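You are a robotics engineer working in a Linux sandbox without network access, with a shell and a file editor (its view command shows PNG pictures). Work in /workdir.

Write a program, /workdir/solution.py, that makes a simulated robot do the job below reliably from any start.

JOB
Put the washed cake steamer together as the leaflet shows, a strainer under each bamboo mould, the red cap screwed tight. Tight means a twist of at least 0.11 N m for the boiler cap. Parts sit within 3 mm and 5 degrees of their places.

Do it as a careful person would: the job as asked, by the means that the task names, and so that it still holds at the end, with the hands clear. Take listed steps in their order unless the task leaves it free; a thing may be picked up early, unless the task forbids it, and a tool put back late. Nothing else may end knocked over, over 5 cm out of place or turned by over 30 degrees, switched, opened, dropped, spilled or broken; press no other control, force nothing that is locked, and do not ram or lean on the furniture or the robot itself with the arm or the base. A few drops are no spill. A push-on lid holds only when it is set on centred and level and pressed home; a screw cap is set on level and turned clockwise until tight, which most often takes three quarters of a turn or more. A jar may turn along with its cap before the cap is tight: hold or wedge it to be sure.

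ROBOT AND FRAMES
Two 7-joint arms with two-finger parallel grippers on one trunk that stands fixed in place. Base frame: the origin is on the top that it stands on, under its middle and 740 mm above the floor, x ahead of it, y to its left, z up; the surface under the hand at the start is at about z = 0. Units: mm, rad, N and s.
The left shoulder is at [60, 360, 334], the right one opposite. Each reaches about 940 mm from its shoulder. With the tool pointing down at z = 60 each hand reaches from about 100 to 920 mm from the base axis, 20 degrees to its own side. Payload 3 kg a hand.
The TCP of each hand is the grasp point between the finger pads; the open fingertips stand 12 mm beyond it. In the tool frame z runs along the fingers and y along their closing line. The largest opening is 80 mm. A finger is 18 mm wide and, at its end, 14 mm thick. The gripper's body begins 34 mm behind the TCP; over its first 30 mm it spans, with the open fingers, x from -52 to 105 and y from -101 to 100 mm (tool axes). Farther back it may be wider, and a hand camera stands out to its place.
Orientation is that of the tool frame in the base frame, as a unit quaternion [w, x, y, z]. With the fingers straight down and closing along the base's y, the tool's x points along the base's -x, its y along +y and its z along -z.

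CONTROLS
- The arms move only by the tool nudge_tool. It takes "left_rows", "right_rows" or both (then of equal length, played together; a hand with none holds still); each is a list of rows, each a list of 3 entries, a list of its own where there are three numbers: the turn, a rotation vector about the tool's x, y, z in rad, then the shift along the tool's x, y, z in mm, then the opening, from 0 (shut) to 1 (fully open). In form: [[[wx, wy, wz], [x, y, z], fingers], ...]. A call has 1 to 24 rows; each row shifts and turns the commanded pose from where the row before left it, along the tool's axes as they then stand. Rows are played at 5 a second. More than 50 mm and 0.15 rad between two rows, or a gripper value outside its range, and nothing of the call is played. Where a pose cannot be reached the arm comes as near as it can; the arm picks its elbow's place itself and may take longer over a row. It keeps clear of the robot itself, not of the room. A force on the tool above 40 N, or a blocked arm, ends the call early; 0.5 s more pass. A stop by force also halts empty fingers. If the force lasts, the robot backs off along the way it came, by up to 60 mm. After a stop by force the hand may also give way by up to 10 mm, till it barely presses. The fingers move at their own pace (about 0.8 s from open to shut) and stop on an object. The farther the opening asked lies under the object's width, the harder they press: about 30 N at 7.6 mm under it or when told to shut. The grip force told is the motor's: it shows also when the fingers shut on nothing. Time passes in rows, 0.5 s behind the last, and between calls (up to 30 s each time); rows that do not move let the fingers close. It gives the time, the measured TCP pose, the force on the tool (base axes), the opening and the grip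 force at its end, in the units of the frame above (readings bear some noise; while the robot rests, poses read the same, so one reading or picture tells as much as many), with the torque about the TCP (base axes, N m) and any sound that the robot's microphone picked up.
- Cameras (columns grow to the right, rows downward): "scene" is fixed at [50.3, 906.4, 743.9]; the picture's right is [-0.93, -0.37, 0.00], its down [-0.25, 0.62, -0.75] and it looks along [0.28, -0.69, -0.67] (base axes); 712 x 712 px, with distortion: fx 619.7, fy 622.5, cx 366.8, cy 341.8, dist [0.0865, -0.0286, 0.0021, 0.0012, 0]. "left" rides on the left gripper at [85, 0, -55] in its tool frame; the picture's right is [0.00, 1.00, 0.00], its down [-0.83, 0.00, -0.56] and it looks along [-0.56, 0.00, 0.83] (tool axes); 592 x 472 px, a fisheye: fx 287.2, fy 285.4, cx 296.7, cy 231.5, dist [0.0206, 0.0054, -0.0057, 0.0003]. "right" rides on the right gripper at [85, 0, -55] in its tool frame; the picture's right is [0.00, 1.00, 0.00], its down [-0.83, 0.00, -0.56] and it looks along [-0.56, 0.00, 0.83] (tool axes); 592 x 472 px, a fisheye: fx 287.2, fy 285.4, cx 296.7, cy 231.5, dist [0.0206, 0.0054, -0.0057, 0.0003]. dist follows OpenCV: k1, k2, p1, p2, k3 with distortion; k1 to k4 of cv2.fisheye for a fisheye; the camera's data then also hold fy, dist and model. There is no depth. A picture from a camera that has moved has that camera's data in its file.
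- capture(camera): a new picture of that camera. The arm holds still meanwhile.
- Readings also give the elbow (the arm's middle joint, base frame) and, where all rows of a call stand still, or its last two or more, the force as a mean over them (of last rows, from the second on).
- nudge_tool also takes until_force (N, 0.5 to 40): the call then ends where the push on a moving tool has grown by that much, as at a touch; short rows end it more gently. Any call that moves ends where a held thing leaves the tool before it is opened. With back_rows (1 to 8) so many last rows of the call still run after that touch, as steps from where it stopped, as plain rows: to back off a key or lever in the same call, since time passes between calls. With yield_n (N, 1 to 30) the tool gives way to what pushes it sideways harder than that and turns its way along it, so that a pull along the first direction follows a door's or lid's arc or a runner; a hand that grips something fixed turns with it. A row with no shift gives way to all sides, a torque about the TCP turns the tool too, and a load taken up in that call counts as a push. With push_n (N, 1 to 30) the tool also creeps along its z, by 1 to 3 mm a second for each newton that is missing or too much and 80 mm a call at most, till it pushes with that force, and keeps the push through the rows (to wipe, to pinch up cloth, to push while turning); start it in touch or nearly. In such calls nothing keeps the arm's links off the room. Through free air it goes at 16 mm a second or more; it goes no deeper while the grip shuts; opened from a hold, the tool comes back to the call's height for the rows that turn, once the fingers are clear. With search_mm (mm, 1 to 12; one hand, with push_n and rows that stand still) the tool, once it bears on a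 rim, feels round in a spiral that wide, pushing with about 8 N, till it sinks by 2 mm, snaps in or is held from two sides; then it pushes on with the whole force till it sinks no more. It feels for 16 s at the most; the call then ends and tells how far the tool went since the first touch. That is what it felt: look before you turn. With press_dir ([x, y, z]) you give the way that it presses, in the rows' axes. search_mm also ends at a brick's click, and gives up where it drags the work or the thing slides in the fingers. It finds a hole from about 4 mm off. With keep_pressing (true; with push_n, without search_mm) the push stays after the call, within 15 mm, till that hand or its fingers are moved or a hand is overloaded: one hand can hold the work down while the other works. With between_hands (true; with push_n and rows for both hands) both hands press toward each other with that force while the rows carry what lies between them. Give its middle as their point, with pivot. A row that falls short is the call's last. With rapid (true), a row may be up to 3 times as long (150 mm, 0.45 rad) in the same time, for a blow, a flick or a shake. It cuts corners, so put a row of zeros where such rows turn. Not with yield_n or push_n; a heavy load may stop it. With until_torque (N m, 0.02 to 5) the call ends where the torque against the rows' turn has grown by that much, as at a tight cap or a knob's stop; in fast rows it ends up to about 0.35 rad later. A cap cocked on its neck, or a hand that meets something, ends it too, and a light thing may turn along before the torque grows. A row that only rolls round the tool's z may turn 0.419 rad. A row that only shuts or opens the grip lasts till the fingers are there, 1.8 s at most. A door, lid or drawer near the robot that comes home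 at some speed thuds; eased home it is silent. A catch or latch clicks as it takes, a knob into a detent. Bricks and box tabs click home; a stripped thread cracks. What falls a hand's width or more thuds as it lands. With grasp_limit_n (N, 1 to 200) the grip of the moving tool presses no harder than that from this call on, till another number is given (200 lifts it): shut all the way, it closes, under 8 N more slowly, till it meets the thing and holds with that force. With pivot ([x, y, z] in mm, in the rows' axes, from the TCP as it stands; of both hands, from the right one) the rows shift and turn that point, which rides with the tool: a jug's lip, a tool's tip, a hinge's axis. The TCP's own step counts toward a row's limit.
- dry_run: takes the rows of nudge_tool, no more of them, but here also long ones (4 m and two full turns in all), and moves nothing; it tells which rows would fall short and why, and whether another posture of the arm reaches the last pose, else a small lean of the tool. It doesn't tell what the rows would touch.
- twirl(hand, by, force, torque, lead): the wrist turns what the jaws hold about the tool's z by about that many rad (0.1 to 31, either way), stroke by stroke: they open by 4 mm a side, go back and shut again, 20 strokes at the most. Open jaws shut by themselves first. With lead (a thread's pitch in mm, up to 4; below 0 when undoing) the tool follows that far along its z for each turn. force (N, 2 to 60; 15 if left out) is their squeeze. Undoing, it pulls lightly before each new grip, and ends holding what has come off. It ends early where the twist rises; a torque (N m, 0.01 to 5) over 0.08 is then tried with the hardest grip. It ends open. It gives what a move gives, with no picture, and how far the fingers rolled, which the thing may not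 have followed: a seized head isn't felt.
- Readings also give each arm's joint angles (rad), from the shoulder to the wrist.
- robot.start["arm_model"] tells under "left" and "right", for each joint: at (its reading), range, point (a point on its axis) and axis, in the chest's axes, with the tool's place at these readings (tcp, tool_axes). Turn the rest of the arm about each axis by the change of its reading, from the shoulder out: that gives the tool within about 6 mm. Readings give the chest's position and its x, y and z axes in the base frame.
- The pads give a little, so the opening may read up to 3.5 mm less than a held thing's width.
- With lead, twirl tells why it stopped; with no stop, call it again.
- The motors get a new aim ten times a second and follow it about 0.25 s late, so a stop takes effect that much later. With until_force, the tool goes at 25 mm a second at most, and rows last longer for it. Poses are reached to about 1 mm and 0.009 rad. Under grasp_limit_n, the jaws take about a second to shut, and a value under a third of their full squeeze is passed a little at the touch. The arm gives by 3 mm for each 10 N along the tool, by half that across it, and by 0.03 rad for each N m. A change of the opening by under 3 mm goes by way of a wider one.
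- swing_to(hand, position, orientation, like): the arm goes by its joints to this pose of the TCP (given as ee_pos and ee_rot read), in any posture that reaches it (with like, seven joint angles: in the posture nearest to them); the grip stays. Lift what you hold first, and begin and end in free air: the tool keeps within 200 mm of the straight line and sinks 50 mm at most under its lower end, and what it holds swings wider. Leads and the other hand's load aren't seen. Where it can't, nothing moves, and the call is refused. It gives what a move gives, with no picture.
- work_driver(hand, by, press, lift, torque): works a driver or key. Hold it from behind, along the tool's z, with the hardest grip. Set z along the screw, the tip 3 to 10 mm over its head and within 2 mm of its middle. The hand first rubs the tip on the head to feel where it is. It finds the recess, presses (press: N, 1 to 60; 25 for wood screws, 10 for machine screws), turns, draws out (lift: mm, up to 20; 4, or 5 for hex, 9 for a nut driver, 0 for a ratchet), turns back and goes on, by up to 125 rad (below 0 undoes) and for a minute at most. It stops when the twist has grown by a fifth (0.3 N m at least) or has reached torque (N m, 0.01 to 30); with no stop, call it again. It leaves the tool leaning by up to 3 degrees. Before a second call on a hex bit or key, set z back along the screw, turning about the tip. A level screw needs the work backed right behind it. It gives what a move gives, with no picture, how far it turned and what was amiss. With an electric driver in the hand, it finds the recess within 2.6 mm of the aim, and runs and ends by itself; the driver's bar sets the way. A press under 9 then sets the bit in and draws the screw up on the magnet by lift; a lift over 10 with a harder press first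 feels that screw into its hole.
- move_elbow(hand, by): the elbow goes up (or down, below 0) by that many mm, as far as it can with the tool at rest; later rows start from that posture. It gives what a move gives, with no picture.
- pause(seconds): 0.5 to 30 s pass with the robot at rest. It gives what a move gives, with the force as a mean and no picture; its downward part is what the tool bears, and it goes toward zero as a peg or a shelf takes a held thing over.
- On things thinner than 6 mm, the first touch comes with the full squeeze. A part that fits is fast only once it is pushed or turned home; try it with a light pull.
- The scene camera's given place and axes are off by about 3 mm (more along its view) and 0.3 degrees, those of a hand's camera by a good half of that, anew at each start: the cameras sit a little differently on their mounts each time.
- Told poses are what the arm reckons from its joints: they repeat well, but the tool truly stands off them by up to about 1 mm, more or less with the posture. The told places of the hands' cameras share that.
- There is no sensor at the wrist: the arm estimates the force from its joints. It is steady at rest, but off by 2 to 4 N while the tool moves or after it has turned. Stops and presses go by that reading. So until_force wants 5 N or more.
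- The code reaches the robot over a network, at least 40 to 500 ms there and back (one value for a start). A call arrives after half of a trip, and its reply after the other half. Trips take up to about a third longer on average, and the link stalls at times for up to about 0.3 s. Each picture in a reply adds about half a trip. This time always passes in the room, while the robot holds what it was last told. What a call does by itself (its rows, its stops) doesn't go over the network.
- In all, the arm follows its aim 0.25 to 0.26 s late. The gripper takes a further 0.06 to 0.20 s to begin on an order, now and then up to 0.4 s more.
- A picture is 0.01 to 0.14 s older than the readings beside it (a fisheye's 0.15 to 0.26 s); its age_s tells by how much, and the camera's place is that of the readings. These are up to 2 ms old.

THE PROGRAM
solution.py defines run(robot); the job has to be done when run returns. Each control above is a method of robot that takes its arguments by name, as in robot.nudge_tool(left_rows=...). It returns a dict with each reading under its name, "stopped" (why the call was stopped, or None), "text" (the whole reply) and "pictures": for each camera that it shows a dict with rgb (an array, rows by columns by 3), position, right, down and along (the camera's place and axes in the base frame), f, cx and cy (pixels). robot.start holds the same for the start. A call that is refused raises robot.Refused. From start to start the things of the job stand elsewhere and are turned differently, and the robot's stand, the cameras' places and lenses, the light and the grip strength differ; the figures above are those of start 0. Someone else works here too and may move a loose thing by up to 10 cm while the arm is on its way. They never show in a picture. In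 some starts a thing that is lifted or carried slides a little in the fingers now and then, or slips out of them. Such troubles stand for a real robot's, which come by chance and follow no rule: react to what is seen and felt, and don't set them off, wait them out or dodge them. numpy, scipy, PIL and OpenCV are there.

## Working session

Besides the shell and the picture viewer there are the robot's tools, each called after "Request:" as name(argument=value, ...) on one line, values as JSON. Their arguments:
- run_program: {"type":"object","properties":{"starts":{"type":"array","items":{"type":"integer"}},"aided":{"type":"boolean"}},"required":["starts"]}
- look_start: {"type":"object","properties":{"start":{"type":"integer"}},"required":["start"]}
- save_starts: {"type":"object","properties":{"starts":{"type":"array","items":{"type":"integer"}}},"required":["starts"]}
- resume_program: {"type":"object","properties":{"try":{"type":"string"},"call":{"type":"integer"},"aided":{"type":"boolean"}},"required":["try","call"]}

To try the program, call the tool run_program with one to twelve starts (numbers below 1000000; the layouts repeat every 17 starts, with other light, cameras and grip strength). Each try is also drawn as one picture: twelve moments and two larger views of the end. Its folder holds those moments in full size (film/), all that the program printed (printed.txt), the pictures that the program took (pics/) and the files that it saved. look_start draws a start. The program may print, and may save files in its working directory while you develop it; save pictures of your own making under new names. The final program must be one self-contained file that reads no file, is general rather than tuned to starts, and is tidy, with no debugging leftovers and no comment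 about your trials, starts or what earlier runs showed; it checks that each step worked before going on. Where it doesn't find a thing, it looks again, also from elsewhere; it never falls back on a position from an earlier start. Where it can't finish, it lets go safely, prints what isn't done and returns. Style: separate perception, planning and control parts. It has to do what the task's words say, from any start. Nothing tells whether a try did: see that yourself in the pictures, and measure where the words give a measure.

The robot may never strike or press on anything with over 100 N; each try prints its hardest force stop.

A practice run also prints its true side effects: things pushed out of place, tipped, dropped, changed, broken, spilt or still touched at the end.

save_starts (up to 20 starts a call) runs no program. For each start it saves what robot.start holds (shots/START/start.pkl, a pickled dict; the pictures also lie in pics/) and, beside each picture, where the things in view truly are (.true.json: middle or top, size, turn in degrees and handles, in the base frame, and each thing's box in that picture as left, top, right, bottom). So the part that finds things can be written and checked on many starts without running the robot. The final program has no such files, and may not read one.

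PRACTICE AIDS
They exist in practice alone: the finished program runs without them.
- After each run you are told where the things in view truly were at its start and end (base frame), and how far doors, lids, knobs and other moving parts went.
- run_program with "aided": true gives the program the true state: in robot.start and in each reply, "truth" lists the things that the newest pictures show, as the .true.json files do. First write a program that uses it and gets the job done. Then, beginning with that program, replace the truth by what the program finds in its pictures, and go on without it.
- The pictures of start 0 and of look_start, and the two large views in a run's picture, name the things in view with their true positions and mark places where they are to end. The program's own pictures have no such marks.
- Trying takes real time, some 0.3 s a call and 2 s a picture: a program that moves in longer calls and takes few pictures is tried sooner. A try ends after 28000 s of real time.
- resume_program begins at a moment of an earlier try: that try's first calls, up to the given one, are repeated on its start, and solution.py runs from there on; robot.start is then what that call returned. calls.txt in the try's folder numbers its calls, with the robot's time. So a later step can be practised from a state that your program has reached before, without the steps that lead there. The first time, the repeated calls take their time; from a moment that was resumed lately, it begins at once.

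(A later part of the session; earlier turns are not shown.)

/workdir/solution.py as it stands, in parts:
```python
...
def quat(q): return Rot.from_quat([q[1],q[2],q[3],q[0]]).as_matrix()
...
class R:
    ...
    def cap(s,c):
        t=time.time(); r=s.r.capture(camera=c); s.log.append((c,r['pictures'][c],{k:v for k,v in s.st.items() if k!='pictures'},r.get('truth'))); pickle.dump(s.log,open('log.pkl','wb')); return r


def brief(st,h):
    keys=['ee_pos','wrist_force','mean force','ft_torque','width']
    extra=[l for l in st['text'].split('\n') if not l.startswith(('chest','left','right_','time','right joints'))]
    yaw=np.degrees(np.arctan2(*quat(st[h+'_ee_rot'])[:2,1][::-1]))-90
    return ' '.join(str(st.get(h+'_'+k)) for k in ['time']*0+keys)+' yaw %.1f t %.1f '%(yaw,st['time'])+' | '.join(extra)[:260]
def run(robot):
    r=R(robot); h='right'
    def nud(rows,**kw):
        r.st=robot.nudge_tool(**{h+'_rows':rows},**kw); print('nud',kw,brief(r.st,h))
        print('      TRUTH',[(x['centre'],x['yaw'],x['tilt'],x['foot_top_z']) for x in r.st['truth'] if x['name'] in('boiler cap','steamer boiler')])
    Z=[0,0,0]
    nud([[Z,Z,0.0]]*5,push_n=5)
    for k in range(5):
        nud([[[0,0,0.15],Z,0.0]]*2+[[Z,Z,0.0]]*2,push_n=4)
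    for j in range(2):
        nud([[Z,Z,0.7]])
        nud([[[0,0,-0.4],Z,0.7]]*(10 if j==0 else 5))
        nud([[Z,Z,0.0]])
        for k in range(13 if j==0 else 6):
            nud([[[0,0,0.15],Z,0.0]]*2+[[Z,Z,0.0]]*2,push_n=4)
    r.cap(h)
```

```bash
cd /workdir; cat runs/006_start4/printed.txt | paste - - | sed 's/, (\[335.0, 25.0, 57.0\], -90.0, 0, \[0.0, 113.0\])//' | cut -c1-220
```

```text
nud {'push_n': 5} [335.1, -75.3, 122.9] [-0.5, -1.8, 6.6] [-0.32, -1.63, 5.17] [-0.03, 0.18, 0.12] 35.4 yaw 0.2 t 18.7 	      TRUTH [([336.0, -75.0, 118.0], 166.0, 0, [109.0, 127.0])]
nud {'push_n': 4} [335.1, -75.1, 122.8] [1.9, 0.7, 3.5] [1.64, 0.87, 4.13] [-0.03, 0.19, 0.19] 35.4 yaw -16.9 t 20.3 	      TRUTH [([336.0, -75.0, 118.0], 149.0, 0, [109.0, 127.0])]
nud {'push_n': 4} [335.2, -75.0, 122.7] [2.8, -1.7, 3.5] [2.91, -1.47, 3.62] [-0.04, 0.28, 0.29] 35.4 yaw -34.6 t 21.9 	      TRUTH [([336.0, -75.0, 118.0], 131.0, 0, [109.0, 127.0])]
nud {'push_n': 4} [335.3, -74.9, 122.6] [2.1, -1.5, 4.7] [2.35, -1.31, 4.6] [0.0, 0.22, 0.17] 35.4 yaw -52.0 t 23.5 	      TRUTH [([336.0, -75.0, 118.0], 114.0, 0, [109.0, 127.0])]
nud {'push_n': 4} [335.2, -74.7, 122.6] [2.7, 0.1, 3.6] [3.53, 0.77, 3.04] [-0.18, 0.3, 0.17] 35.4 yaw -68.7 t 25.1 	      TRUTH [([335.0, -75.0, 118.0], 97.0, 0, [109.0, 127.0])]
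nud {'push_n': 4} [335.3, -74.7, 122.5] [3.6, 2.4, 4.1] [3.93, 2.36, 2.91] [-0.49, 0.13, 0.37] 35.4 yaw -86.0 t 26.7 	      TRUTH [([335.0, -75.0, 117.0], 80.0, 0, [108.0, 126.0])]
nud {} [335.3, -74.7, 122.5] [1.2, 2.6, -1.8] [1.36, 2.59, -1.56] [-0.45, 0.04, 0.29] 56.3 yaw -86.1 t 28.6 	      TRUTH [([335.0, -75.0, 117.0], 80.0, 0, [108.0, 126.0])]
nud {} [334.6, -74.8, 120.6] [2.3, -2.0, 1.1] None [0.17, 0.3, -0.14] 56.3 yaw -216.2 t 31.4 	      TRUTH [([335.0, -75.0, 117.0], 80.0, 0, [108.0, 126.0])]
nud {} [334.8, -74.7, 120.6] [2.7, -1.4, 1.4] [2.81, -1.45, 1.29] [0.12, 0.35, -0.14] 36.5 yaw -216.7 t 33.3 	      TRUTH [([335.0, -75.0, 117.0], 80.0, 0, [108.0, 126.0])]
nud {'push_n': 4} [334.9, -74.7, 120.5] [-0.3, -3.5, 5.8] [1.08, -1.46, 3.89] [0.15, 0.23, -0.09] 36.5 yaw -233.9 t 34.9 	      TRUTH [([335.0, -75.0, 117.0], 62.0, 0, [108.0, 126.0])]
nud {'push_n': 4} [335.0, -74.6, 120.3] [1.9, 0.8, 0.7] [1.21, -0.87, 3.02] [0.32, 0.23, -0.02] 36.5 yaw -251.2 t 36.5 	      TRUTH [([335.0, -75.0, 117.0], 45.0, 0, [108.0, 126.0])]
nud {'push_n': 4} [335.3, -74.6, 120.2] [0.2, 1.1, 2.6] [0.18, 1.2, 2.5] [0.09, 0.11, 0.03] 36.5 yaw -268.2 t 38.1 	      TRUTH [([335.0, -75.0, 117.0], 28.0, 0, [108.0, 126.0])]
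nud {'push_n': 4} [335.4, -74.7, 120.1] [4.6, -0.6, 1.9] [4.78, -0.22, 2.04] [0.2, 0.19, -0.08] 36.5 yaw 74.5 t 39.7 	      TRUTH [([335.0, -75.0, 117.0], 11.0, 0, [108.0, 126.0])]
nud {'push_n': 4} [335.6, -74.8, 119.9] [3.4, -3.0, 5.1] [3.23, -1.55, 4.72] [0.14, 0.17, -0.06] 36.5 yaw 57.2 t 41.3 	      TRUTH [([335.0, -75.0, 117.0], -6.0, 0, [108.0, 126.0])]
nud {'push_n': 4} [335.7, -74.9, 119.8] [4.2, -1.9, 3.2] [4.18, -1.96, 2.77] [0.17, 0.12, 0.07] 36.5 yaw 40.0 t 42.9 	      TRUTH [([335.0, -75.0, 117.0], -23.0, 0, [108.0, 126.0])]
nud {'push_n': 4} [335.8, -75.1, 119.7] [1.3, -1.2, 6.1] [1.86, -0.98, 4.69] [-0.11, 0.13, -0.02] 36.5 yaw 23.1 t 44.6 	      TRUTH [([335.0, -75.0, 117.0], -40.0, 0, [108.0, 126.0])]
nud {'push_n': 4} [335.8, -75.4, 119.4] [1.5, -1.1, 7.0] [1.88, -0.8, 5.44] [-0.1, -0.05, 0.03] 36.5 yaw 5.8 t 46.2 	      TRUTH [([335.0, -75.0, 116.0], -58.0, 0, [107.0, 125.0])]
nud {'push_n': 4} [335.7, -75.6, 119.3] [3.7, -0.2, 3.7] [3.64, -0.19, 3.95] [-0.26, 0.15, 0.2] 36.5 yaw -11.4 t 47.8 	      TRUTH [([335.0, -75.0, 116.0], -75.0, 0, [107.0, 125.0])]
nud {'push_n': 4} [335.7, -75.8, 119.2] [6.4, -0.9, 3.4] [6.18, -0.99, 3.57] [0.01, 0.31, 0.18] 36.5 yaw -28.5 t 49.4 	      TRUTH [([335.0, -75.0, 116.0], -92.0, 0, [107.0, 125.0])]
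nud {'push_n': 4} [335.5, -75.9, 119.1] [4.9, -4.2, 2.9] [4.78, -4.34, 2.9] [-0.17, 0.09, 0.08] 36.5 yaw -45.9 t 51.0 	      TRUTH [([335.0, -75.0, 116.0], -109.0, 0, [107.0, 125.0])]
nud {'push_n': 4} [335.5, -76.0, 118.9] [4.2, -1.7, 3.8] [3.79, -2.06, 4.73] [-0.39, 0.09, 0.03] 36.5 yaw -62.9 t 52.6 	      TRUTH [([335.0, -75.0, 116.0], -126.0, 0, [107.0, 125.0])]
nud {'push_n': 4} [335.3, -76.0, 118.8] [4.7, -1.5, 4.5] [4.56, -1.44, 4.27] [-0.14, 0.04, 0.25] 36.5 yaw -80.0 t 54.2 	      TRUTH [([335.0, -75.0, 116.0], -143.0, 0, [107.0, 125.0])]
nud {} [335.3, -76.1, 118.8] [1.5, 1.0, 0.7] [1.61, 1.02, 1.13] [-0.24, 0.05, 0.29] 56.3 yaw -80.1 t 56.1 	      TRUTH [([335.0, -75.0, 116.0], -143.0, 0, [107.0, 125.0])]
nud {} [335.2, -75.6, 118.2] [0.6, -2.7, -0.7] None [0.21, 0.07, -0.02] 56.3 yaw 35.2 t 58.0 	      TRUTH [([335.0, -75.0, 116.0], -143.0, 0, [107.0, 125.0])]
nud {} [335.1, -75.4, 118.2] [1.2, -3.8, -0.9] [0.85, -3.34, -0.84] [0.16, 0.07, -0.02] 36.5 yaw 34.7 t 59.4 	      TRUTH [([335.0, -75.0, 116.0], -143.0, 0, [107.0, 125.0])]
nud {'push_n': 4} [335.1, -75.4, 118.1] [0.7, -1.4, 3.5] [0.51, -1.35, 3.92] [-0.02, 0.15, -0.08] 36.5 yaw 17.6 t 61.0 	      TRUTH [([335.0, -75.0, 116.0], -160.0, 0, [107.0, 125.0])]
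nud {'push_n': 4} [335.1, -75.4, 118.0] [0.0, -1.7, 3.7] [0.16, -1.53, 3.88] [-0.03, 0.14, -0.03] 36.5 yaw 0.1 t 62.6 	      TRUTH [([335.0, -75.0, 116.0], -178.0, 0, [107.0, 125.0])]
nud {'push_n': 4} [335.1, -75.4, 117.9] [-1.4, -1.4, 3.1] [-1.57, -1.37, 3.15] [-0.03, 0.08, 0.04] 36.5 yaw -17.0 t 64.2 	      TRUTH [([335.0, -75.0, 116.0], 165.0, 0, [107.0, 125.0])]
nud {'push_n': 4} [335.2, -75.4, 117.7] [0.1, -1.0, 5.4] [0.38, -0.89, 4.25] [-0.24, 0.3, 0.15] 36.5 yaw -34.3 t 65.8 	      TRUTH [([335.0, -75.0, 115.0], 148.0, 0, [106.0, 124.0])]
nud {'push_n': 4} [334.9, -75.4, 117.3] [1.2, 0.2, 3.9] [1.23, 0.2, 4.29] [-0.23, 0.13, 0.05] 36.5 yaw -51.1 t 67.4 	      TRUTH [([335.0, -75.0, 115.0], 131.0, 0, [106.0, 124.0])]
nud {'push_n': 4} [334.9, -75.4, 117.1] [-1.1, -0.4, 6.7] [-1.29, -0.26, 4.58] [-0.29, -0.14, 0.22] 36.5 yaw -68.2 t 69.0 	      TRUTH [([335.0, -75.0, 115.0], 114.0, 0, [106.0, 124.0])]
```

```bash
cd /workdir; tail -3 runs/006_start4/calls.txt; python3 - <<'EOF'
s=open('solution.py').read()
s=s[:s.index("    nud([[Z,Z,0.0]]*5,push_n=5)")]
s+='''
    for j in range(4):
        nud([[Z,Z,0.7]])
        nud([[[0,0,-0.4],Z,0.7]]*9)
        nud([[Z,Z,0.0]])
        for k in range(2 if j==0 else 6):
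            nud([[[0,0,0.15],[0,0,0.06],0.0]]*(12 if j==0 else 4),until_torque=0.6)
            if r.st['stopped']: break
        if r.st['stopped']: break
    for k in range(8):
        nud([[[0,0,0.03],Z,0.0]]+[[Z,Z,0.0]]*2)
    r.cap(h)
'''
open('solution.py','w').write(s)
EOF
```

```text
40 67.4 s nudge_tool
41 69.0 s nudge_tool
42 69.3 s capture
```

Request:
resume_program(try="006_start4", call=41, aided=true)

```text
start 4: the program ran to its end; ended at 134 s after 37 calls; force stops 0; side effects: filler cap is still touched; picture: runs/007_start4/film.png
truly, at the start (base frame, mm): nozzle plate middle [376.0, 348.0, 26.0], turned -171.0 degrees; steam strainer middle [300.0, 206.0, 14.0], turned -138.0 degrees; bamboo mould middle [282.0, -437.0, 42.0], turned -7.0 degrees; steam strainer middle [216.0, 349.0, 14.0], turned -34.0 degrees; bamboo mould middle [395.0, -383.0, 42.0], turned -115.0 degrees; steam strainer middle [175.0, 413.0, 14.0], turned -78.0 degrees; bamboo mould middle [379.0, -177.0, 42.0], turned 155.0 degrees; steam strainer middle [189.0, -57.0, 10.0], turned 23.0 degrees; bamboo mould middle [199.0, -234.0, 42.0], turned 174.0 degrees; boiler cap middle [327.0, -268.0, 13.0], turned 167.0 degrees; steamer leaflet middle [638.0, 30.0, 133.0], turned -89.0 degrees; steamer boiler middle [335.0, 25.0, 57.0], turned -90.0 degrees; mould tray middle [326.0, -307.0, 7.0], turned -93.0 degrees
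truly, at the end (base frame, mm): nozzle plate middle [376.0, 348.0, 26.0], turned -171.0 degrees; steam strainer middle [300.0, 206.0, 14.0], turned -138.0 degrees; steam strainer middle [216.0, 349.0, 14.0], turned -34.0 degrees; bamboo mould middle [395.0, -383.0, 42.0], turned -115.0 degrees; steam strainer middle [175.0, 413.0, 14.0], turned -78.0 degrees; bamboo mould middle [379.0, -177.0, 42.0], turned 155.0 degrees; steam strainer middle [189.0, -57.0, 10.0], turned 23.0 degrees; bamboo mould middle [199.0, -234.0, 42.0], turned 174.0 degrees; boiler cap middle [334.0, -75.0, 111.0], turned 165.0 degrees; steamer boiler middle [337.0, 25.0, 57.0], turned -92.0 degrees; mould tray middle [326.0, -307.0, 7.0], turned -93.0 degrees; steamer leaflet middle [638.0, 30.0, 133.0], turned -89.0 degrees; nozzle tray middle [336.0, 350.0, 7.0], turned -86.0 degrees
8.6] [0.6, -3.9, 1.9] [0.09, -3.18, 2.22] [0.34, 0.14, -0.42] 35.7 yaw -221.8 t 118.8 
      TRUTH [([335.0, -76.0, 111.0], -143.0, 0, [102.0, 120.0]), ([335.0, 24.0, 57.0], -90.0, 0, [0.0, 113.0])]
nud {'until_torque': 0.6} [334.5, -75.5, 108.4] [-2.3, -3.9, -2.5] None [-0.08, -0.2, 0.13] 35.7 yaw -256.4 t 120.4 
      TRUTH [([335.0, -76.0, 111.0], -178.0, 0, [102.0, 120.0]), ([335.0, 24.0, 57.0], -90.0, 0, [0.0, 113.0])]
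nud {'until_torque': 0.6} [333.7, -74.0, 108.3] [1.0, 2.0, 1.8] None [0.19, 0.05, 0.11] 36.2 yaw 84.8 t 121.9 stopped in row 4 (right hand): the torque grew by the amount asked; the commanded pose is now the measured one
      TRUTH [([334.0, -75.0, 111.0], 171.0, 0, [102.0, 120.0]), ([337.0, 25.0, 57.0], -92.0, 0, [0.0, 113.0])]
nud {} [333.7, -74.0, 108.3] [2.2, 2.2, 0.9] [1.73, 2.39, 0.92] [-0.02, 0.18, 0.23] 36.2 yaw 83.4 t 123.3 
      TRUTH [([334.0, -75.0, 111.0], 170.0, 0, [102.0, 120.0]), ([337.0, 25.0, 57.0], -92.0, 0, [0.0, 113.0])]
nud {} [333.7, -74.0, 108.3] [1.4, 2.8, 0.6] [1.45, 2.54, 0.5] [-0.04, 0.08, 0.29] 36.2 yaw 82.0 t 124.7 
      TRUTH [([334.0, -75.0, 111.0], 168.0, 0, [102.0, 120.0]), ([337.0, 25.0, 57.0], -92.0, 0, [0.0, 113.0])]
nud {} [333.7, -74.0, 108.2] [1.6, 2.0, 0.5] [1.74, 2.38, 0.51] [0.05, 0.13, 0.21] 36.2 yaw 79.9 t 126.1 
      TRUTH [([334.0, -75.0, 111.0], 166.0, 0, [102.0, 120.0]), ([337.0, 25.0, 57.0], -92.0, 0, [0.0, 113.0])]
nud {} [333.7, -74.1, 108.2] [2.9, 2.3, 0.5] [2.37, 2.41, 0.58] [0.06, 0.19, 0.27] 36.2 yaw 78.6 t 127.5 
      TRUTH [([334.0, -75.0, 111.0], 165.0, 0, [102.0, 120.0]), ([337.0, 25.0, 57.0], -92.0, 0, [0.0, 113.0])]
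nud {} [333.7, -74.2, 108.3] [2.1, 2.3, 1.2] [2.26, 2.16, 1.02] [0.03, 0.15, 0.64] 36.2 yaw 77.4 t 129.0 
      TRUTH [([334.0, -75.0, 111.0], 165.0, 0, [102.0, 120.0]), ([337.0, 25.0, 57.0], -92.0, 0, [0.0, 113.0])]
nud {} [333.6, -74.4, 108.3] [2.2, 2.9, -0.1] [2.21, 2.51, 0.0] [-0.01, 0.23, 0.58] 36.5 yaw 75.7 t 130.4 
      TRUTH [([334.0, -75.0, 111.0], 165.0, 0, [102.0, 120.0]), ([337.0, 25.0, 57.0], -92.0, 0, [0.0, 113.0])]
nud {} [333.7, -74.2, 108.2] [2.3, 5.0, -0.5] [2.04, 4.69, -0.52] [-0.18, 0.09, 0.4] 36.5 yaw 74.0 t 131.8 
      TRUTH [([334.0, -75.0, 111.0], 165.0, 0, [102.0, 120.0]), ([337.0, 25.0, 57.0], -92.0, 0, [0.0, 113.0])]
nud {} [333.7, -74.3, 108.2] [2.1, 3.7, 0.2] [2.25, 3.71, 0.09] [-0.1, 0.17, 0.48] 36.2 yaw 72.2 t 133.2 
      TRUTH [([334.0, -75.0, 111.0], 165.0, 0, [102.0, 120.0]), ([337.0, 25.0, 57.0], -92.0, 0, [0.0, 113.0])]
```

```bash
cd /workdir; cat runs/007_start4/printed.txt | paste - - | sed 's/, (\[335.0, 25.0, 57.0\], -90.0, 0, \[0.0, 113.0\])//' | cut -c1-420
```

```text
nud {} [334.9, -75.4, 117.1] [1.2, 1.3, -1.8] [1.29, 1.32, -1.72] [-0.34, 0.0, 0.28] 56.5 yaw -68.4 t 70.6 	      TRUTH [([335.0, -75.0, 115.0], 114.0, 0, [106.0, 124.0])]
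nud {} [335.1, -75.0, 115.8] [2.3, -1.6, 0.5] None [0.22, 0.24, -0.16] 56.5 yaw -221.9 t 73.2 	      TRUTH [([335.0, -75.0, 115.0], 114.0, 0, [106.0, 124.0])]
nud {} [334.7, -75.3, 115.8] [2.1, 0.1, 1.9] [2.02, -0.67, 1.91] [0.08, 0.3, -0.19] 36.2 yaw -222.1 t 74.7 	      TRUTH [([335.0, -76.0, 115.0], 114.0, 0, [106.0, 124.0]), ([335.0, 24.0, 57.0], -90.0, 0, [0.0, 113.0])]
nud {'until_torque': 0.6} [334.9, -75.3, 115.1] [1.3, -1.5, -1.1] None [-0.26, -0.14, 0.22] 36.2 yaw 34.9 t 77.9 	      TRUTH [([335.0, -76.0, 114.0], 11.0, 0, [105.0, 123.0]), ([335.0, 24.0, 57.0], -90.0, 0, [0.0, 113.0])]
nud {'until_torque': 0.6} [334.7, -75.6, 114.3] [-2.1, -0.9, 0.9] None [-0.17, -0.13, 0.0] 36.2 yaw -68.4 t 81.2 	      TRUTH [([335.0, -76.0, 114.0], -92.0, 0, [105.0, 123.0]), ([335.0, 24.0, 57.0], -90.0, 0, [0.0, 113.0])]
nud {} [334.6, -75.6, 113.0] [-1.6, -0.6, -1.6] [-1.81, -0.51, -1.01] [0.0, -0.14, 0.12] 56.3 yaw -68.5 t 82.4 	      TRUTH [([335.0, -76.0, 114.0], -92.0, 0, [105.0, 123.0]), ([335.0, 24.0, 57.0], -90.0, 0, [0.0, 113.0])]
nud {} [334.7, -74.9, 113.4] [-2.2, -2.2, -0.3] None [0.41, -0.08, -0.14] 56.3 yaw -221.6 t 85.0 	      TRUTH [([335.0, -76.0, 114.0], -92.0, 0, [105.0, 123.0]), ([335.0, 24.0, 57.0], -90.0, 0, [0.0, 113.0])]
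nud {} [334.5, -75.1, 113.3] [-2.5, -1.7, 0.2] [-2.48, -1.91, 0.23] [0.26, 0.11, -0.13] 36.0 yaw -222.1 t 86.9 	      TRUTH [([335.0, -76.0, 114.0], -92.0, 0, [105.0, 123.0]), ([335.0, 24.0, 57.0], -90.0, 0, [0.0, 113.0])]
nud {'until_torque': 0.6} [334.5, -75.2, 113.0] [3.1, -0.4, 1.2] None [0.06, 0.34, 0.12] 36.0 yaw -256.4 t 88.5 	      TRUTH [([335.0, -76.0, 114.0], -126.0, 0, [104.0, 123.0]), ([335.0, 24.0, 57.0], -90.0, 0, [0.0, 113.0])]
nud {'until_torque': 0.6} [334.5, -75.4, 112.4] [2.3, -1.6, -0.3] None [0.35, 0.11, -0.06] 36.0 yaw 69.3 t 90.2 	      TRUTH [([335.0, -76.0, 113.0], -160.0, 0, [104.0, 122.0]), ([335.0, 24.0, 57.0], -90.0, 0, [0.0, 113.0])]
nud {'until_torque': 0.6} [334.5, -75.5, 112.2] [-0.8, 1.8, -0.1] None [-0.48, -0.15, 0.0] 35.7 yaw 35.0 t 91.8 	      TRUTH [([335.0, -76.0, 113.0], 166.0, 0, [104.0, 122.0]), ([335.0, 24.0, 57.0], -90.0, 0, [0.0, 113.0])]
nud {'until_torque': 0.6} [334.5, -75.5, 111.9] [0.4, -1.5, 0.4] None [0.15, -0.11, 0.18] 35.7 yaw 0.3 t 93.5 	      TRUTH [([335.0, -76.0, 113.0], 132.0, 0, [104.0, 122.0]), ([335.0, 24.0, 57.0], -90.0, 0, [0.0, 113.0])]
nud {'until_torque': 0.6} [334.6, -75.6, 111.9] [-1.8, 0.5, 1.1] None [-0.13, 0.19, -0.13] 35.7 yaw -34.0 t 95.0 	      TRUTH [([335.0, -76.0, 113.0], 98.0, 0, [104.0, 122.0]), ([335.0, 24.0, 57.0], -90.0, 0, [0.0, 113.0])]
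nud {'until_torque': 0.6} [334.6, -75.7, 111.6] [-1.0, -1.0, 5.8] None [-0.02, -0.17, 0.18] 35.7 yaw -68.1 t 96.6 	      TRUTH [([335.0, -76.0, 112.0], 64.0, 0, [103.0, 121.0]), ([335.0, 24.0, 57.0], -90.0, 0, [0.0, 113.0])]
nud {} [334.6, -75.6, 110.6] [-0.2, -0.5, 2.8] [-0.14, -0.5, 3.46] [-0.14, -0.16, 0.14] 55.7 yaw -68.2 t 98.0 	      TRUTH [([335.0, -76.0, 112.0], 64.0, 0, [103.0, 121.0]), ([335.0, 24.0, 57.0], -90.0, 0, [0.0, 113.0])]
nud {} [334.6, -74.8, 111.2] [-0.1, -2.8, 0.3] None [0.46, -0.11, -0.07] 55.7 yaw -221.5 t 100.7 	      TRUTH [([335.0, -76.0, 112.0], 64.0, 0, [103.0, 121.0]), ([335.0, 24.0, 57.0], -90.0, 0, [0.0, 113.0])]
nud {} [334.4, -75.0, 111.1] [0.5, -2.9, -0.5] [0.24, -3.03, -0.38] [0.48, 0.12, -0.03] 35.4 yaw -221.9 t 102.6 	      TRUTH [([335.0, -76.0, 112.0], 63.0, 0, [103.0, 121.0]), ([335.0, 24.0, 57.0], -90.0, 0, [0.0, 113.0])]
nud {'until_torque': 0.6} [334.5, -75.0, 110.8] [1.8, 0.7, 3.1] None [-0.03, 0.14, -0.2] 35.4 yaw -256.5 t 104.2 	      TRUTH [([335.0, -76.0, 112.0], 29.0, 0, [103.0, 121.0]), ([335.0, 24.0, 57.0], -90.0, 0, [0.0, 113.0])]
nud {'until_torque': 0.6} [334.5, -75.3, 110.3] [0.7, 1.3, -1.2] None [0.01, 0.04, 0.06] 35.4 yaw 69.1 t 105.8 	      TRUTH [([335.0, -76.0, 112.0], -6.0, 0, [103.0, 121.0]), ([335.0, 24.0, 57.0], -90.0, 0, [0.0, 113.0])]
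nud {'until_torque': 0.6} [334.5, -75.4, 110.0] [-0.4, 1.7, 0.7] None [-0.35, -0.04, 0.04] 35.4 yaw 35.0 t 107.5 	      TRUTH [([335.0, -76.0, 112.0], -40.0, 0, [103.0, 121.0]), ([335.0, 24.0, 57.0], -90.0, 0, [0.0, 113.0])]
nud {'until_torque': 0.6} [334.8, -75.6, 109.8] [2.4, -1.4, 1.3] None [0.21, 0.2, 0.19] 35.4 yaw 0.6 t 109.2 	      TRUTH [([335.0, -76.0, 111.0], -74.0, 0, [102.0, 120.0]), ([335.0, 24.0, 57.0], -90.0, 0, [0.0, 113.0])]
nud {'until_torque': 0.6} [334.7, -75.7, 109.5] [-3.0, 0.0, 3.4] None [-0.08, -0.25, 0.14] 35.4 yaw -33.6 t 110.8 	      TRUTH [([335.0, -76.0, 111.0], -108.0, 0, [102.0, 120.0]), ([335.0, 24.0, 57.0], -90.0, 0, [0.0, 113.0])]
nud {'until_torque': 0.6} [334.7, -75.8, 109.3] [-1.7, -4.0, 2.0] None [-0.09, 0.01, 0.1] 35.4 yaw -68.1 t 112.4 	      TRUTH [([335.0, -76.0, 111.0], -143.0, 0, [102.0, 120.0]), ([335.0, 24.0, 57.0], -90.0, 0, [0.0, 113.0])]
nud {} [334.7, -75.8, 109.3] [0.0, -0.7, -2.1] [-0.07, -0.83, -2.06] [-0.07, 0.06, 0.13] 56.5 yaw -68.1 t 114.1 	      TRUTH [([335.0, -76.0, 111.0], -143.0, 0, [102.0, 120.0]), ([335.0, 24.0, 57.0], -90.0, 0, [0.0, 113.0])]
nud {} [334.9, -74.7, 108.7] [-0.5, -2.1, 2.0] None [0.37, -0.03, -0.43] 56.5 yaw -221.7 t 116.9 	      TRUTH [([335.0, -76.0, 111.0], -143.0, 0, [102.0, 120.0]), ([335.0, 24.0, 57.0], -90.0, 0, [0.0, 113.0])]
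nud {} [334.7, -75.4, 108.6] [0.6, -3.9, 1.9] [0.09, -3.18, 2.22] [0.34, 0.14, -0.42] 35.7 yaw -221.8 t 118.8 	      TRUTH [([335.0, -76.0, 111.0], -143.0, 0, [102.0, 120.0]), ([335.0, 24.0, 57.0], -90.0, 0, [0.0, 113.0])]
nud {'until_torque': 0.6} [334.5, -75.5, 108.4] [-2.3, -3.9, -2.5] None [-0.08, -0.2, 0.13] 35.7 yaw -256.4 t 120.4 	      TRUTH [([335.0, -76.0, 111.0], -178.0, 0, [102.0, 120.0]), ([335.0, 24.0, 57.0], -90.0, 0, [0.0, 113.0])]
nud {'until_torque': 0.6} [333.7, -74.0, 108.3] [1.0, 2.0, 1.8] None [0.19, 0.05, 0.11] 36.2 yaw 84.8 t 121.9 stopped in row 4 (right hand): the torque grew by the amount asked; the commanded pose is now the measured one	      TRUTH [([334.0, -75.0, 111.0], 171.0, 0, [102.0, 120.0]), ([337.0, 25.0, 57.0], -92.0, 0, [0.0, 113.0])]
nud {} [333.7, -74.0, 108.3] [2.2, 2.2, 0.9] [1.73, 2.39, 0.92] [-0.02, 0.18, 0.23] 36.2 yaw 83.4 t 123.3 	      TRUTH [([334.0, -75.0, 111.0], 170.0, 0, [102.0, 120.0]), ([337.0, 25.0, 57.0], -92.0, 0, [0.0, 113.0])]
nud {} [333.7, -74.0, 108.3] [1.4, 2.8, 0.6] [1.45, 2.54, 0.5] [-0.04, 0.08, 0.29] 36.2 yaw 82.0 t 124.7 	      TRUTH [([334.0, -75.0, 111.0], 168.0, 0, [102.0, 120.0]), ([337.0, 25.0, 57.0], -92.0, 0, [0.0, 113.0])]
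nud {} [333.7, -74.0, 108.2] [1.6, 2.0, 0.5] [1.74, 2.38, 0.51] [0.05, 0.13, 0.21] 36.2 yaw 79.9 t 126.1 	      TRUTH [([334.0, -75.0, 111.0], 166.0, 0, [102.0, 120.0]), ([337.0, 25.0, 57.0], -92.0, 0, [0.0, 113.0])]
nud {} [333.7, -74.1, 108.2] [2.9, 2.3, 0.5] [2.37, 2.41, 0.58] [0.06, 0.19, 0.27] 36.2 yaw 78.6 t 127.5 	      TRUTH [([334.0, -75.0, 111.0], 165.0, 0, [102.0, 120.0]), ([337.0, 25.0, 57.0], -92.0, 0, [0.0, 113.0])]
nud {} [333.7, -74.2, 108.3] [2.1, 2.3, 1.2] [2.26, 2.16, 1.02] [0.03, 0.15, 0.64] 36.2 yaw 77.4 t 129.0 	      TRUTH [([334.0, -75.0, 111.0], 165.0, 0, [102.0, 120.0]), ([337.0, 25.0, 57.0], -92.0, 0, [0.0, 113.0])]
nud {} [333.6, -74.4, 108.3] [2.2, 2.9, -0.1] [2.21, 2.51, 0.0] [-0.01, 0.23, 0.58] 36.5 yaw 75.7 t 130.4 	      TRUTH [([334.0, -75.0, 111.0], 165.0, 0, [102.0, 120.0]), ([337.0, 25.0, 57.0], -92.0, 0, [0.0, 113.0])]
nud {} [333.7, -74.2, 108.2] [2.3, 5.0, -0.5] [2.04, 4.69, -0.52] [-0.18, 0.09, 0.4] 36.5 yaw 74.0 t 131.8 	      TRUTH [([334.0, -75.0, 111.0], 165.0, 0, [102.0, 120.0]), ([337.0, 25.0, 57.0], -92.0, 0, [0.0, 113.0])]
nud {} [333.7, -74.3, 108.2] [2.1, 3.7, 0.2] [2.25, 3.71, 0.09] [-0.1, 0.17, 0.48] 36.2 yaw 72.2 t 133.2 	      TRUTH [([334.0, -75.0, 111.0], 165.0, 0, [102.0, 120.0]), ([337.0, 25.0, 57.0], -92.0, 0, [0.0, 113.0])]
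```

```bash
cd /workdir; grep -n -E " (69.0|96.6|112.4) s" runs/007_start4/calls.txt; python3 - <<'EOF'
s=open('solution.py').read()
s=s[:s.index("    for j in range(4):")]
s+='''
    for j in range(3):
        nud([[Z,Z,0.7]])
        nud([[[0,0,-0.4],Z,0.7]]*9)
        nud([[Z,Z,0.0]])
        done=0
        for k in range(8):
            y0=quat(r.st[h+'_ee_rot'])
            n=int((3.6-done)/0.15+0.5)
            if n<1: break
            nud([[[0,0,0.15],[0,0,0.06],0.0]]*n,until_torque=[0.15,0.25,0.2][j])
            done+=Rot.from_matrix(y0.T@quat(r.st[h+'_ee_rot'])).as_rotvec()[2]%(2*np.pi)
            if not r.st['stopped']: break
    r.st=robot.twirl(hand=h,by=3.0,force=25,torque=0.2,lead=2.5); print('twirl',brief(r.st,h))
    print('      TRUTH',[(x['centre'],x['yaw'],x['tilt'],x['foot_top_z']) for x in r.st['truth'] if x['name'] in('boiler cap','steamer boiler')])
    r.st=robot.twirl(hand=h,by=1.0,force=25,torque=0.2,lead=2.5); print('twirl',brief(r.st,h))
    print('      TRUTH',[(x['centre'],x['yaw'],x['tilt'],x['foot_top_z']) for x in r.st['truth'] if x['name'] in('boiler cap','steamer boiler')])
'''
open('solution.py','w').write(s)
EOF
```

```text
41:41 69.0 s nudge_tool
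55:55 96.6 s nudge_tool
64:64 112.4 s nudge_tool
```

Request:
resume_program(try="006_start4", call=41, aided=true)

```text
start 4: the program ran to its end; ended at 157 s after 23 calls; force stops 0; side effects: none; picture: runs/008_start4/film.png
truly, at the start (base frame, mm): nozzle plate middle [376.0, 348.0, 26.0], turned -171.0 degrees; steam strainer middle [300.0, 206.0, 14.0], turned -138.0 degrees; bamboo mould middle [282.0, -437.0, 42.0], turned -7.0 degrees; steam strainer middle [216.0, 349.0, 14.0], turned -34.0 degrees; bamboo mould middle [395.0, -383.0, 42.0], turned -115.0 degrees; steam strainer middle [175.0, 413.0, 14.0], turned -78.0 degrees; bamboo mould middle [379.0, -177.0, 42.0], turned 155.0 degrees; steam strainer middle [189.0, -57.0, 10.0], turned 23.0 degrees; bamboo mould middle [199.0, -234.0, 42.0], turned 174.0 degrees; boiler cap middle [327.0, -268.0, 13.0], turned 167.0 degrees; steamer leaflet middle [638.0, 30.0, 133.0], turned -89.0 degrees; steamer boiler middle [335.0, 25.0, 57.0], turned -90.0 degrees; mould tray middle [326.0, -307.0, 7.0], turned -93.0 degrees
truly, at the end (base frame, mm): nozzle plate middle [376.0, 348.0, 26.0], turned -171.0 degrees; steam strainer middle [300.0, 206.0, 14.0], turned -138.0 degrees; bamboo mould middle [282.0, -437.0, 42.0], turned -7.0 degrees; steam strainer middle [216.0, 349.0, 14.0], turned -34.0 degrees; bamboo mould middle [395.0, -383.0, 42.0], turned -115.0 degrees; steam strainer middle [175.0, 413.0, 14.0], turned -78.0 degrees; bamboo mould middle [379.0, -177.0, 42.0], turned 155.0 degrees; steam strainer middle [189.0, -57.0, 10.0], turned 23.0 degrees; bamboo mould middle [199.0, -234.0, 42.0], turned 174.0 degrees; boiler cap middle [333.0, -76.0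, 111.0], turned 169.0 degrees; steamer boiler middle [335.0, 24.0, 57.0], turned -91.0 degrees; mould tray middle [326.0, -307.0, 7.0], turned -93.0 degrees; steamer leaflet middle [638.0, 30.0, 133.0], turned -89.0 degrees; nozzle tray middle [336.0, 350.0, 7.0], turned -86.0 degrees
.0, 0, [103.0, 121.0]), ([335.0, 24.0, 57.0], -90.0, 0, [0.0, 113.0])]
nud {} [334.3, -75.4, 112.9] [-1.6, -1.0, 3.8] [-1.3, -0.64, 3.39] [0.13, -0.11, -0.38] 35.4 yaw -222.3 t 108.9 
      TRUTH [([335.0, -76.0, 112.0], 64.0, 0, [103.0, 121.0]), ([335.0, 24.0, 57.0], -90.0, 0, [0.0, 113.0])]
nud {'until_torque': 0.2} [334.4, -75.4, 112.7] [-2.3, 0.3, 0.6] None [0.1, -0.11, 0.03] 35.4 yaw -248.7 t 110.6 stopped in row 4 (right hand): the torque grew by the amount asked; the commanded pose is now the measured one
      TRUTH [([335.0, -76.0, 112.0], 38.0, 0, [103.0, 121.0]), ([335.0, 24.0, 57.0], -90.0, 0, [0.0, 113.0])]
nud {'until_torque': 0.2} [334.3, -75.4, 112.6] [2.1, -0.4, -0.7] None [0.0, 0.11, 0.13] 35.4 yaw -269.8 t 112.2 stopped in row 4 (right hand): the torque grew by the amount asked; the commanded pose is now the measured one
      TRUTH [([335.0, -76.0, 112.0], 16.0, 0, [103.0, 121.0]), ([335.0, 24.0, 57.0], -90.0, 0, [0.0, 113.0])]
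nud {'until_torque': 0.2} [334.4, -75.8, 111.4] [2.1, 0.9, 0.8] None [-0.19, 0.06, 0.09] 35.4 yaw -40.9 t 117.6 stopped in row 16 (right hand): the torque grew by the amount asked; the commanded pose is now the measured one
      TRUTH [([334.0, -76.0, 111.0], -115.0, 0, [102.0, 120.0]), ([335.0, 24.0, 57.0], -90.0, 0, [0.0, 113.0])]
nud {'until_torque': 0.2} [334.4, -75.9, 111.3] [-1.5, -1.2, 1.9] None [0.01, -0.16, 0.04] 35.4 yaw -61.6 t 119.3 stopped in row 3 (right hand): the torque grew by the amount asked; the commanded pose is now the measured one
      TRUTH [([334.0, -76.0, 111.0], -136.0, 0, [102.0, 120.0]), ([335.0, 24.0, 57.0], -90.0, 0, [0.0, 113.0])]
nud {'until_torque': 0.2} [334.4, -75.9, 111.2] [-0.2, 1.3, -0.5] None [-0.18, -0.1, 0.01] 35.4 yaw -70.3 t 120.3 
      TRUTH [([334.0, -76.0, 111.0], -145.0, 0, [102.0, 120.0]), ([335.0, 24.0, 57.0], -90.0, 0, [0.0, 113.0])]
twirl [334.1, -75.8, 110.7] [-0.1, -0.4, -1.3] [-0.21, -0.19, -1.49] [0.17, -0.06, 0.07] 54.5 yaw -10.2 t 143.3 fingers rolled: 0.593 | strokes: 3 | stopped: the twist at the wrist rose to the torque asked for
      TRUTH [([333.0, -76.0, 111.0], 170.0, 0, [102.0, 120.0]), ([335.0, 24.0, 57.0], -91.0, 0, [0.0, 113.0])]
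twirl [334.2, -76.0, 110.5] [0.7, -0.1, -2.2] [0.57, -0.12, -2.3] [0.14, 0.19, 0.13] 56.3 yaw -19.2 t 156.8 fingers rolled: 0.035 | strokes: 2 | stopped: the twist at the wrist rose to the torque asked for
      TRUTH [([333.0, -76.0, 111.0], 169.0, 0, [102.0, 120.0]), ([335.0, 24.0, 57.0], -91.0, 0, [0.0, 113.0])]
```

```bash
cd /workdir; cat runs/008_start4/printed.txt | paste - - | sed 's/, (\[335.0, 25.0, 57.0\], -90.0, 0, \[0.0, 113.0\])//; s/the commanded pose is now the measured one//' | cut -c1-520
```

```text
nud {} [334.9, -75.4, 117.1] [1.2, 1.3, -1.8] [1.29, 1.32, -1.72] [-0.34, 0.0, 0.28] 56.5 yaw -68.4 t 70.6 	      TRUTH [([335.0, -75.0, 115.0], 114.0, 0, [106.0, 124.0])]
nud {} [335.1, -75.0, 115.8] [2.3, -1.6, 0.5] None [0.22, 0.24, -0.16] 56.5 yaw -221.9 t 73.2 	      TRUTH [([335.0, -75.0, 115.0], 114.0, 0, [106.0, 124.0])]
nud {} [334.7, -75.3, 115.8] [2.1, 0.1, 1.9] [2.02, -0.67, 1.91] [0.08, 0.3, -0.19] 36.2 yaw -222.1 t 74.7 	      TRUTH [([335.0, -76.0, 115.0], 114.0, 0, [106.0, 124.0]), ([335.0, 24.0, 57.0], -90.0, 0, [0.0, 113.0])]
nud {'until_torque': 0.15} [334.8, -75.3, 115.4] [1.4, 0.1, -0.9] None [-0.18, -0.08, 0.15] 36.2 yaw 80.4 t 77.9 stopped in row 9 (right hand): the torque grew by the amount asked; 	      TRUTH [([335.0, -76.0, 115.0], 57.0, 0, [106.0, 124.0]), ([335.0, 24.0, 57.0], -90.0, 0, [0.0, 113.0])]
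nud {'until_torque': 0.15} [334.9, -75.4, 114.6] [-1.8, -0.5, 0.5] None [-0.09, -0.26, 0.07] 36.2 yaw -12.6 t 82.0 stopped in row 12 (right hand): the torque grew by the amount asked; 	      TRUTH [([335.0, -76.0, 114.0], -36.0, 0, [105.0, 123.0]), ([335.0, 24.0, 57.0], -90.0, 0, [0.0, 113.0])]
nud {'until_torque': 0.15} [334.9, -75.4, 114.5] [2.2, 0.4, -0.1] None [-0.07, 0.24, 0.15] 36.2 yaw -31.8 t 83.6 stopped in row 3 (right hand): the torque grew by the amount asked; 	      TRUTH [([335.0, -76.0, 114.0], -55.0, 0, [105.0, 123.0]), ([335.0, 24.0, 57.0], -90.0, 0, [0.0, 113.0])]
nud {'until_torque': 0.15} [334.8, -75.5, 114.2] [-2.0, -0.3, -1.4] None [-0.03, -0.11, -0.01] 36.2 yaw -66.2 t 85.2 	      TRUTH [([335.0, -76.0, 114.0], -89.0, 0, [105.0, 123.0]), ([335.0, 24.0, 57.0], -90.0, 0, [0.0, 113.0])]
nud {} [334.9, -75.5, 114.2] [-1.3, -0.4, -1.2] [-1.41, -0.41, -1.34] [0.0, -0.07, 0.07] 56.3 yaw -66.1 t 86.6 	      TRUTH [([335.0, -76.0, 114.0], -89.0, 0, [105.0, 123.0]), ([335.0, 24.0, 57.0], -90.0, 0, [0.0, 113.0])]
nud {} [335.0, -75.2, 114.4] [-1.4, -4.0, 0.9] None [0.63, -0.05, -0.39] 56.3 yaw -219.6 t 89.2 	      TRUTH [([335.0, -76.0, 114.0], -89.0, 0, [105.0, 123.0]), ([335.0, 24.0, 57.0], -90.0, 0, [0.0, 113.0])]
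nud {} [335.0, -75.3, 114.3] [-1.9, -4.3, 1.1] [-1.8, -4.65, 1.45] [0.83, -0.19, -0.41] 35.7 yaw -220.2 t 91.2 	      TRUTH [([335.0, -76.0, 114.0], -89.0, 0, [105.0, 123.0]), ([335.0, 24.0, 57.0], -90.0, 0, [0.0, 113.0])]
nud {'until_torque': 0.25} [334.5, -75.5, 113.6] [0.8, 1.4, -2.2] None [-0.41, 0.01, 0.09] 35.7 yaw 60.5 t 96.2 stopped in row 10 (right hand): the torque grew by the amount asked; 	      TRUTH [([335.0, -76.0, 113.0], -167.0, 0, [104.0, 122.0]), ([335.0, 24.0, 57.0], -90.0, 0, [0.0, 113.0])]
nud {'until_torque': 0.25} [334.2, -75.5, 113.0] [0.2, 0.7, -1.0] None [-0.1, 0.12, 0.26] 35.7 yaw -17.2 t 101.0 stopped in row 11 (right hand): the torque grew by the amount asked; 	      TRUTH [([335.0, -76.0, 113.0], 115.0, 0, [104.0, 122.0]), ([335.0, 24.0, 57.0], -90.0, 0, [0.0, 113.0])]
nud {'until_torque': 0.25} [334.4, -75.4, 112.7] [-1.0, 0.6, 2.2] None [-0.17, -0.31, 0.03] 35.7 yaw -68.7 t 103.1 	      TRUTH [([335.0, -76.0, 112.0], 64.0, 0, [103.0, 121.0]), ([335.0, 24.0, 57.0], -90.0, 0, [0.0, 113.0])]
nud {} [334.4, -75.4, 112.6] [-1.8, 0.5, 2.1] [-1.7, 0.48, 2.21] [-0.16, -0.31, 0.02] 55.7 yaw -68.5 t 104.3 	      TRUTH [([335.0, -76.0, 112.0], 64.0, 0, [103.0, 121.0]), ([335.0, 24.0, 57.0], -90.0, 0, [0.0, 113.0])]
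nud {} [334.1, -75.3, 112.9] [-0.6, -1.3, 3.4] None [0.22, -0.05, -0.31] 55.7 yaw -221.7 t 106.9 	      TRUTH [([335.0, -76.0, 112.0], 64.0, 0, [103.0, 121.0]), ([335.0, 24.0, 57.0], -90.0, 0, [0.0, 113.0])]
nud {} [334.3, -75.4, 112.9] [-1.6, -1.0, 3.8] [-1.3, -0.64, 3.39] [0.13, -0.11, -0.38] 35.4 yaw -222.3 t 108.9 	      TRUTH [([335.0, -76.0, 112.0], 64.0, 0, [103.0, 121.0]), ([335.0, 24.0, 57.0], -90.0, 0, [0.0, 113.0])]
nud {'until_torque': 0.2} [334.4, -75.4, 112.7] [-2.3, 0.3, 0.6] None [0.1, -0.11, 0.03] 35.4 yaw -248.7 t 110.6 stopped in row 4 (right hand): the torque grew by the amount asked; 	      TRUTH [([335.0, -76.0, 112.0], 38.0, 0, [103.0, 121.0]), ([335.0, 24.0, 57.0], -90.0, 0, [0.0, 113.0])]
nud {'until_torque': 0.2} [334.3, -75.4, 112.6] [2.1, -0.4, -0.7] None [0.0, 0.11, 0.13] 35.4 yaw -269.8 t 112.2 stopped in row 4 (right hand): the torque grew by the amount asked; 	      TRUTH [([335.0, -76.0, 112.0], 16.0, 0, [103.0, 121.0]), ([335.0, 24.0, 57.0], -90.0, 0, [0.0, 113.0])]
nud {'until_torque': 0.2} [334.4, -75.8, 111.4] [2.1, 0.9, 0.8] None [-0.19, 0.06, 0.09] 35.4 yaw -40.9 t 117.6 stopped in row 16 (right hand): the torque grew by the amount asked; 	      TRUTH [([334.0, -76.0, 111.0], -115.0, 0, [102.0, 120.0]), ([335.0, 24.0, 57.0], -90.0, 0, [0.0, 113.0])]
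nud {'until_torque': 0.2} [334.4, -75.9, 111.3] [-1.5, -1.2, 1.9] None [0.01, -0.16, 0.04] 35.4 yaw -61.6 t 119.3 stopped in row 3 (right hand): the torque grew by the amount asked; 	      TRUTH [([334.0, -76.0, 111.0], -136.0, 0, [102.0, 120.0]), ([335.0, 24.0, 57.0], -90.0, 0, [0.0, 113.0])]
nud {'until_torque': 0.2} [334.4, -75.9, 111.2] [-0.2, 1.3, -0.5] None [-0.18, -0.1, 0.01] 35.4 yaw -70.3 t 120.3 	      TRUTH [([334.0, -76.0, 111.0], -145.0, 0, [102.0, 120.0]), ([335.0, 24.0, 57.0], -90.0, 0, [0.0, 113.0])]
twirl [334.1, -75.8, 110.7] [-0.1, -0.4, -1.3] [-0.21, -0.19, -1.49] [0.17, -0.06, 0.07] 54.5 yaw -10.2 t 143.3 fingers rolled: 0.593 | strokes: 3 | stopped: the twist at the wrist rose to the torque asked for	      TRUTH [([333.0, -76.0, 111.0], 170.0, 0, [102.0, 120.0]), ([335.0, 24.0, 57.0], -91.0, 0, [0.0, 113.0])]
twirl [334.2, -76.0, 110.5] [0.7, -0.1, -2.2] [0.57, -0.12, -2.3] [0.14, 0.19, 0.13] 56.3 yaw -19.2 t 156.8 fingers rolled: 0.035 | strokes: 2 | stopped: the twist at the wrist rose to the torque asked for	      TRUTH [([333.0, -76.0, 111.0], 169.0, 0, [102.0, 120.0]), ([335.0, 24.0, 57.0], -91.0, 0, [0.0, 113.0])]
```

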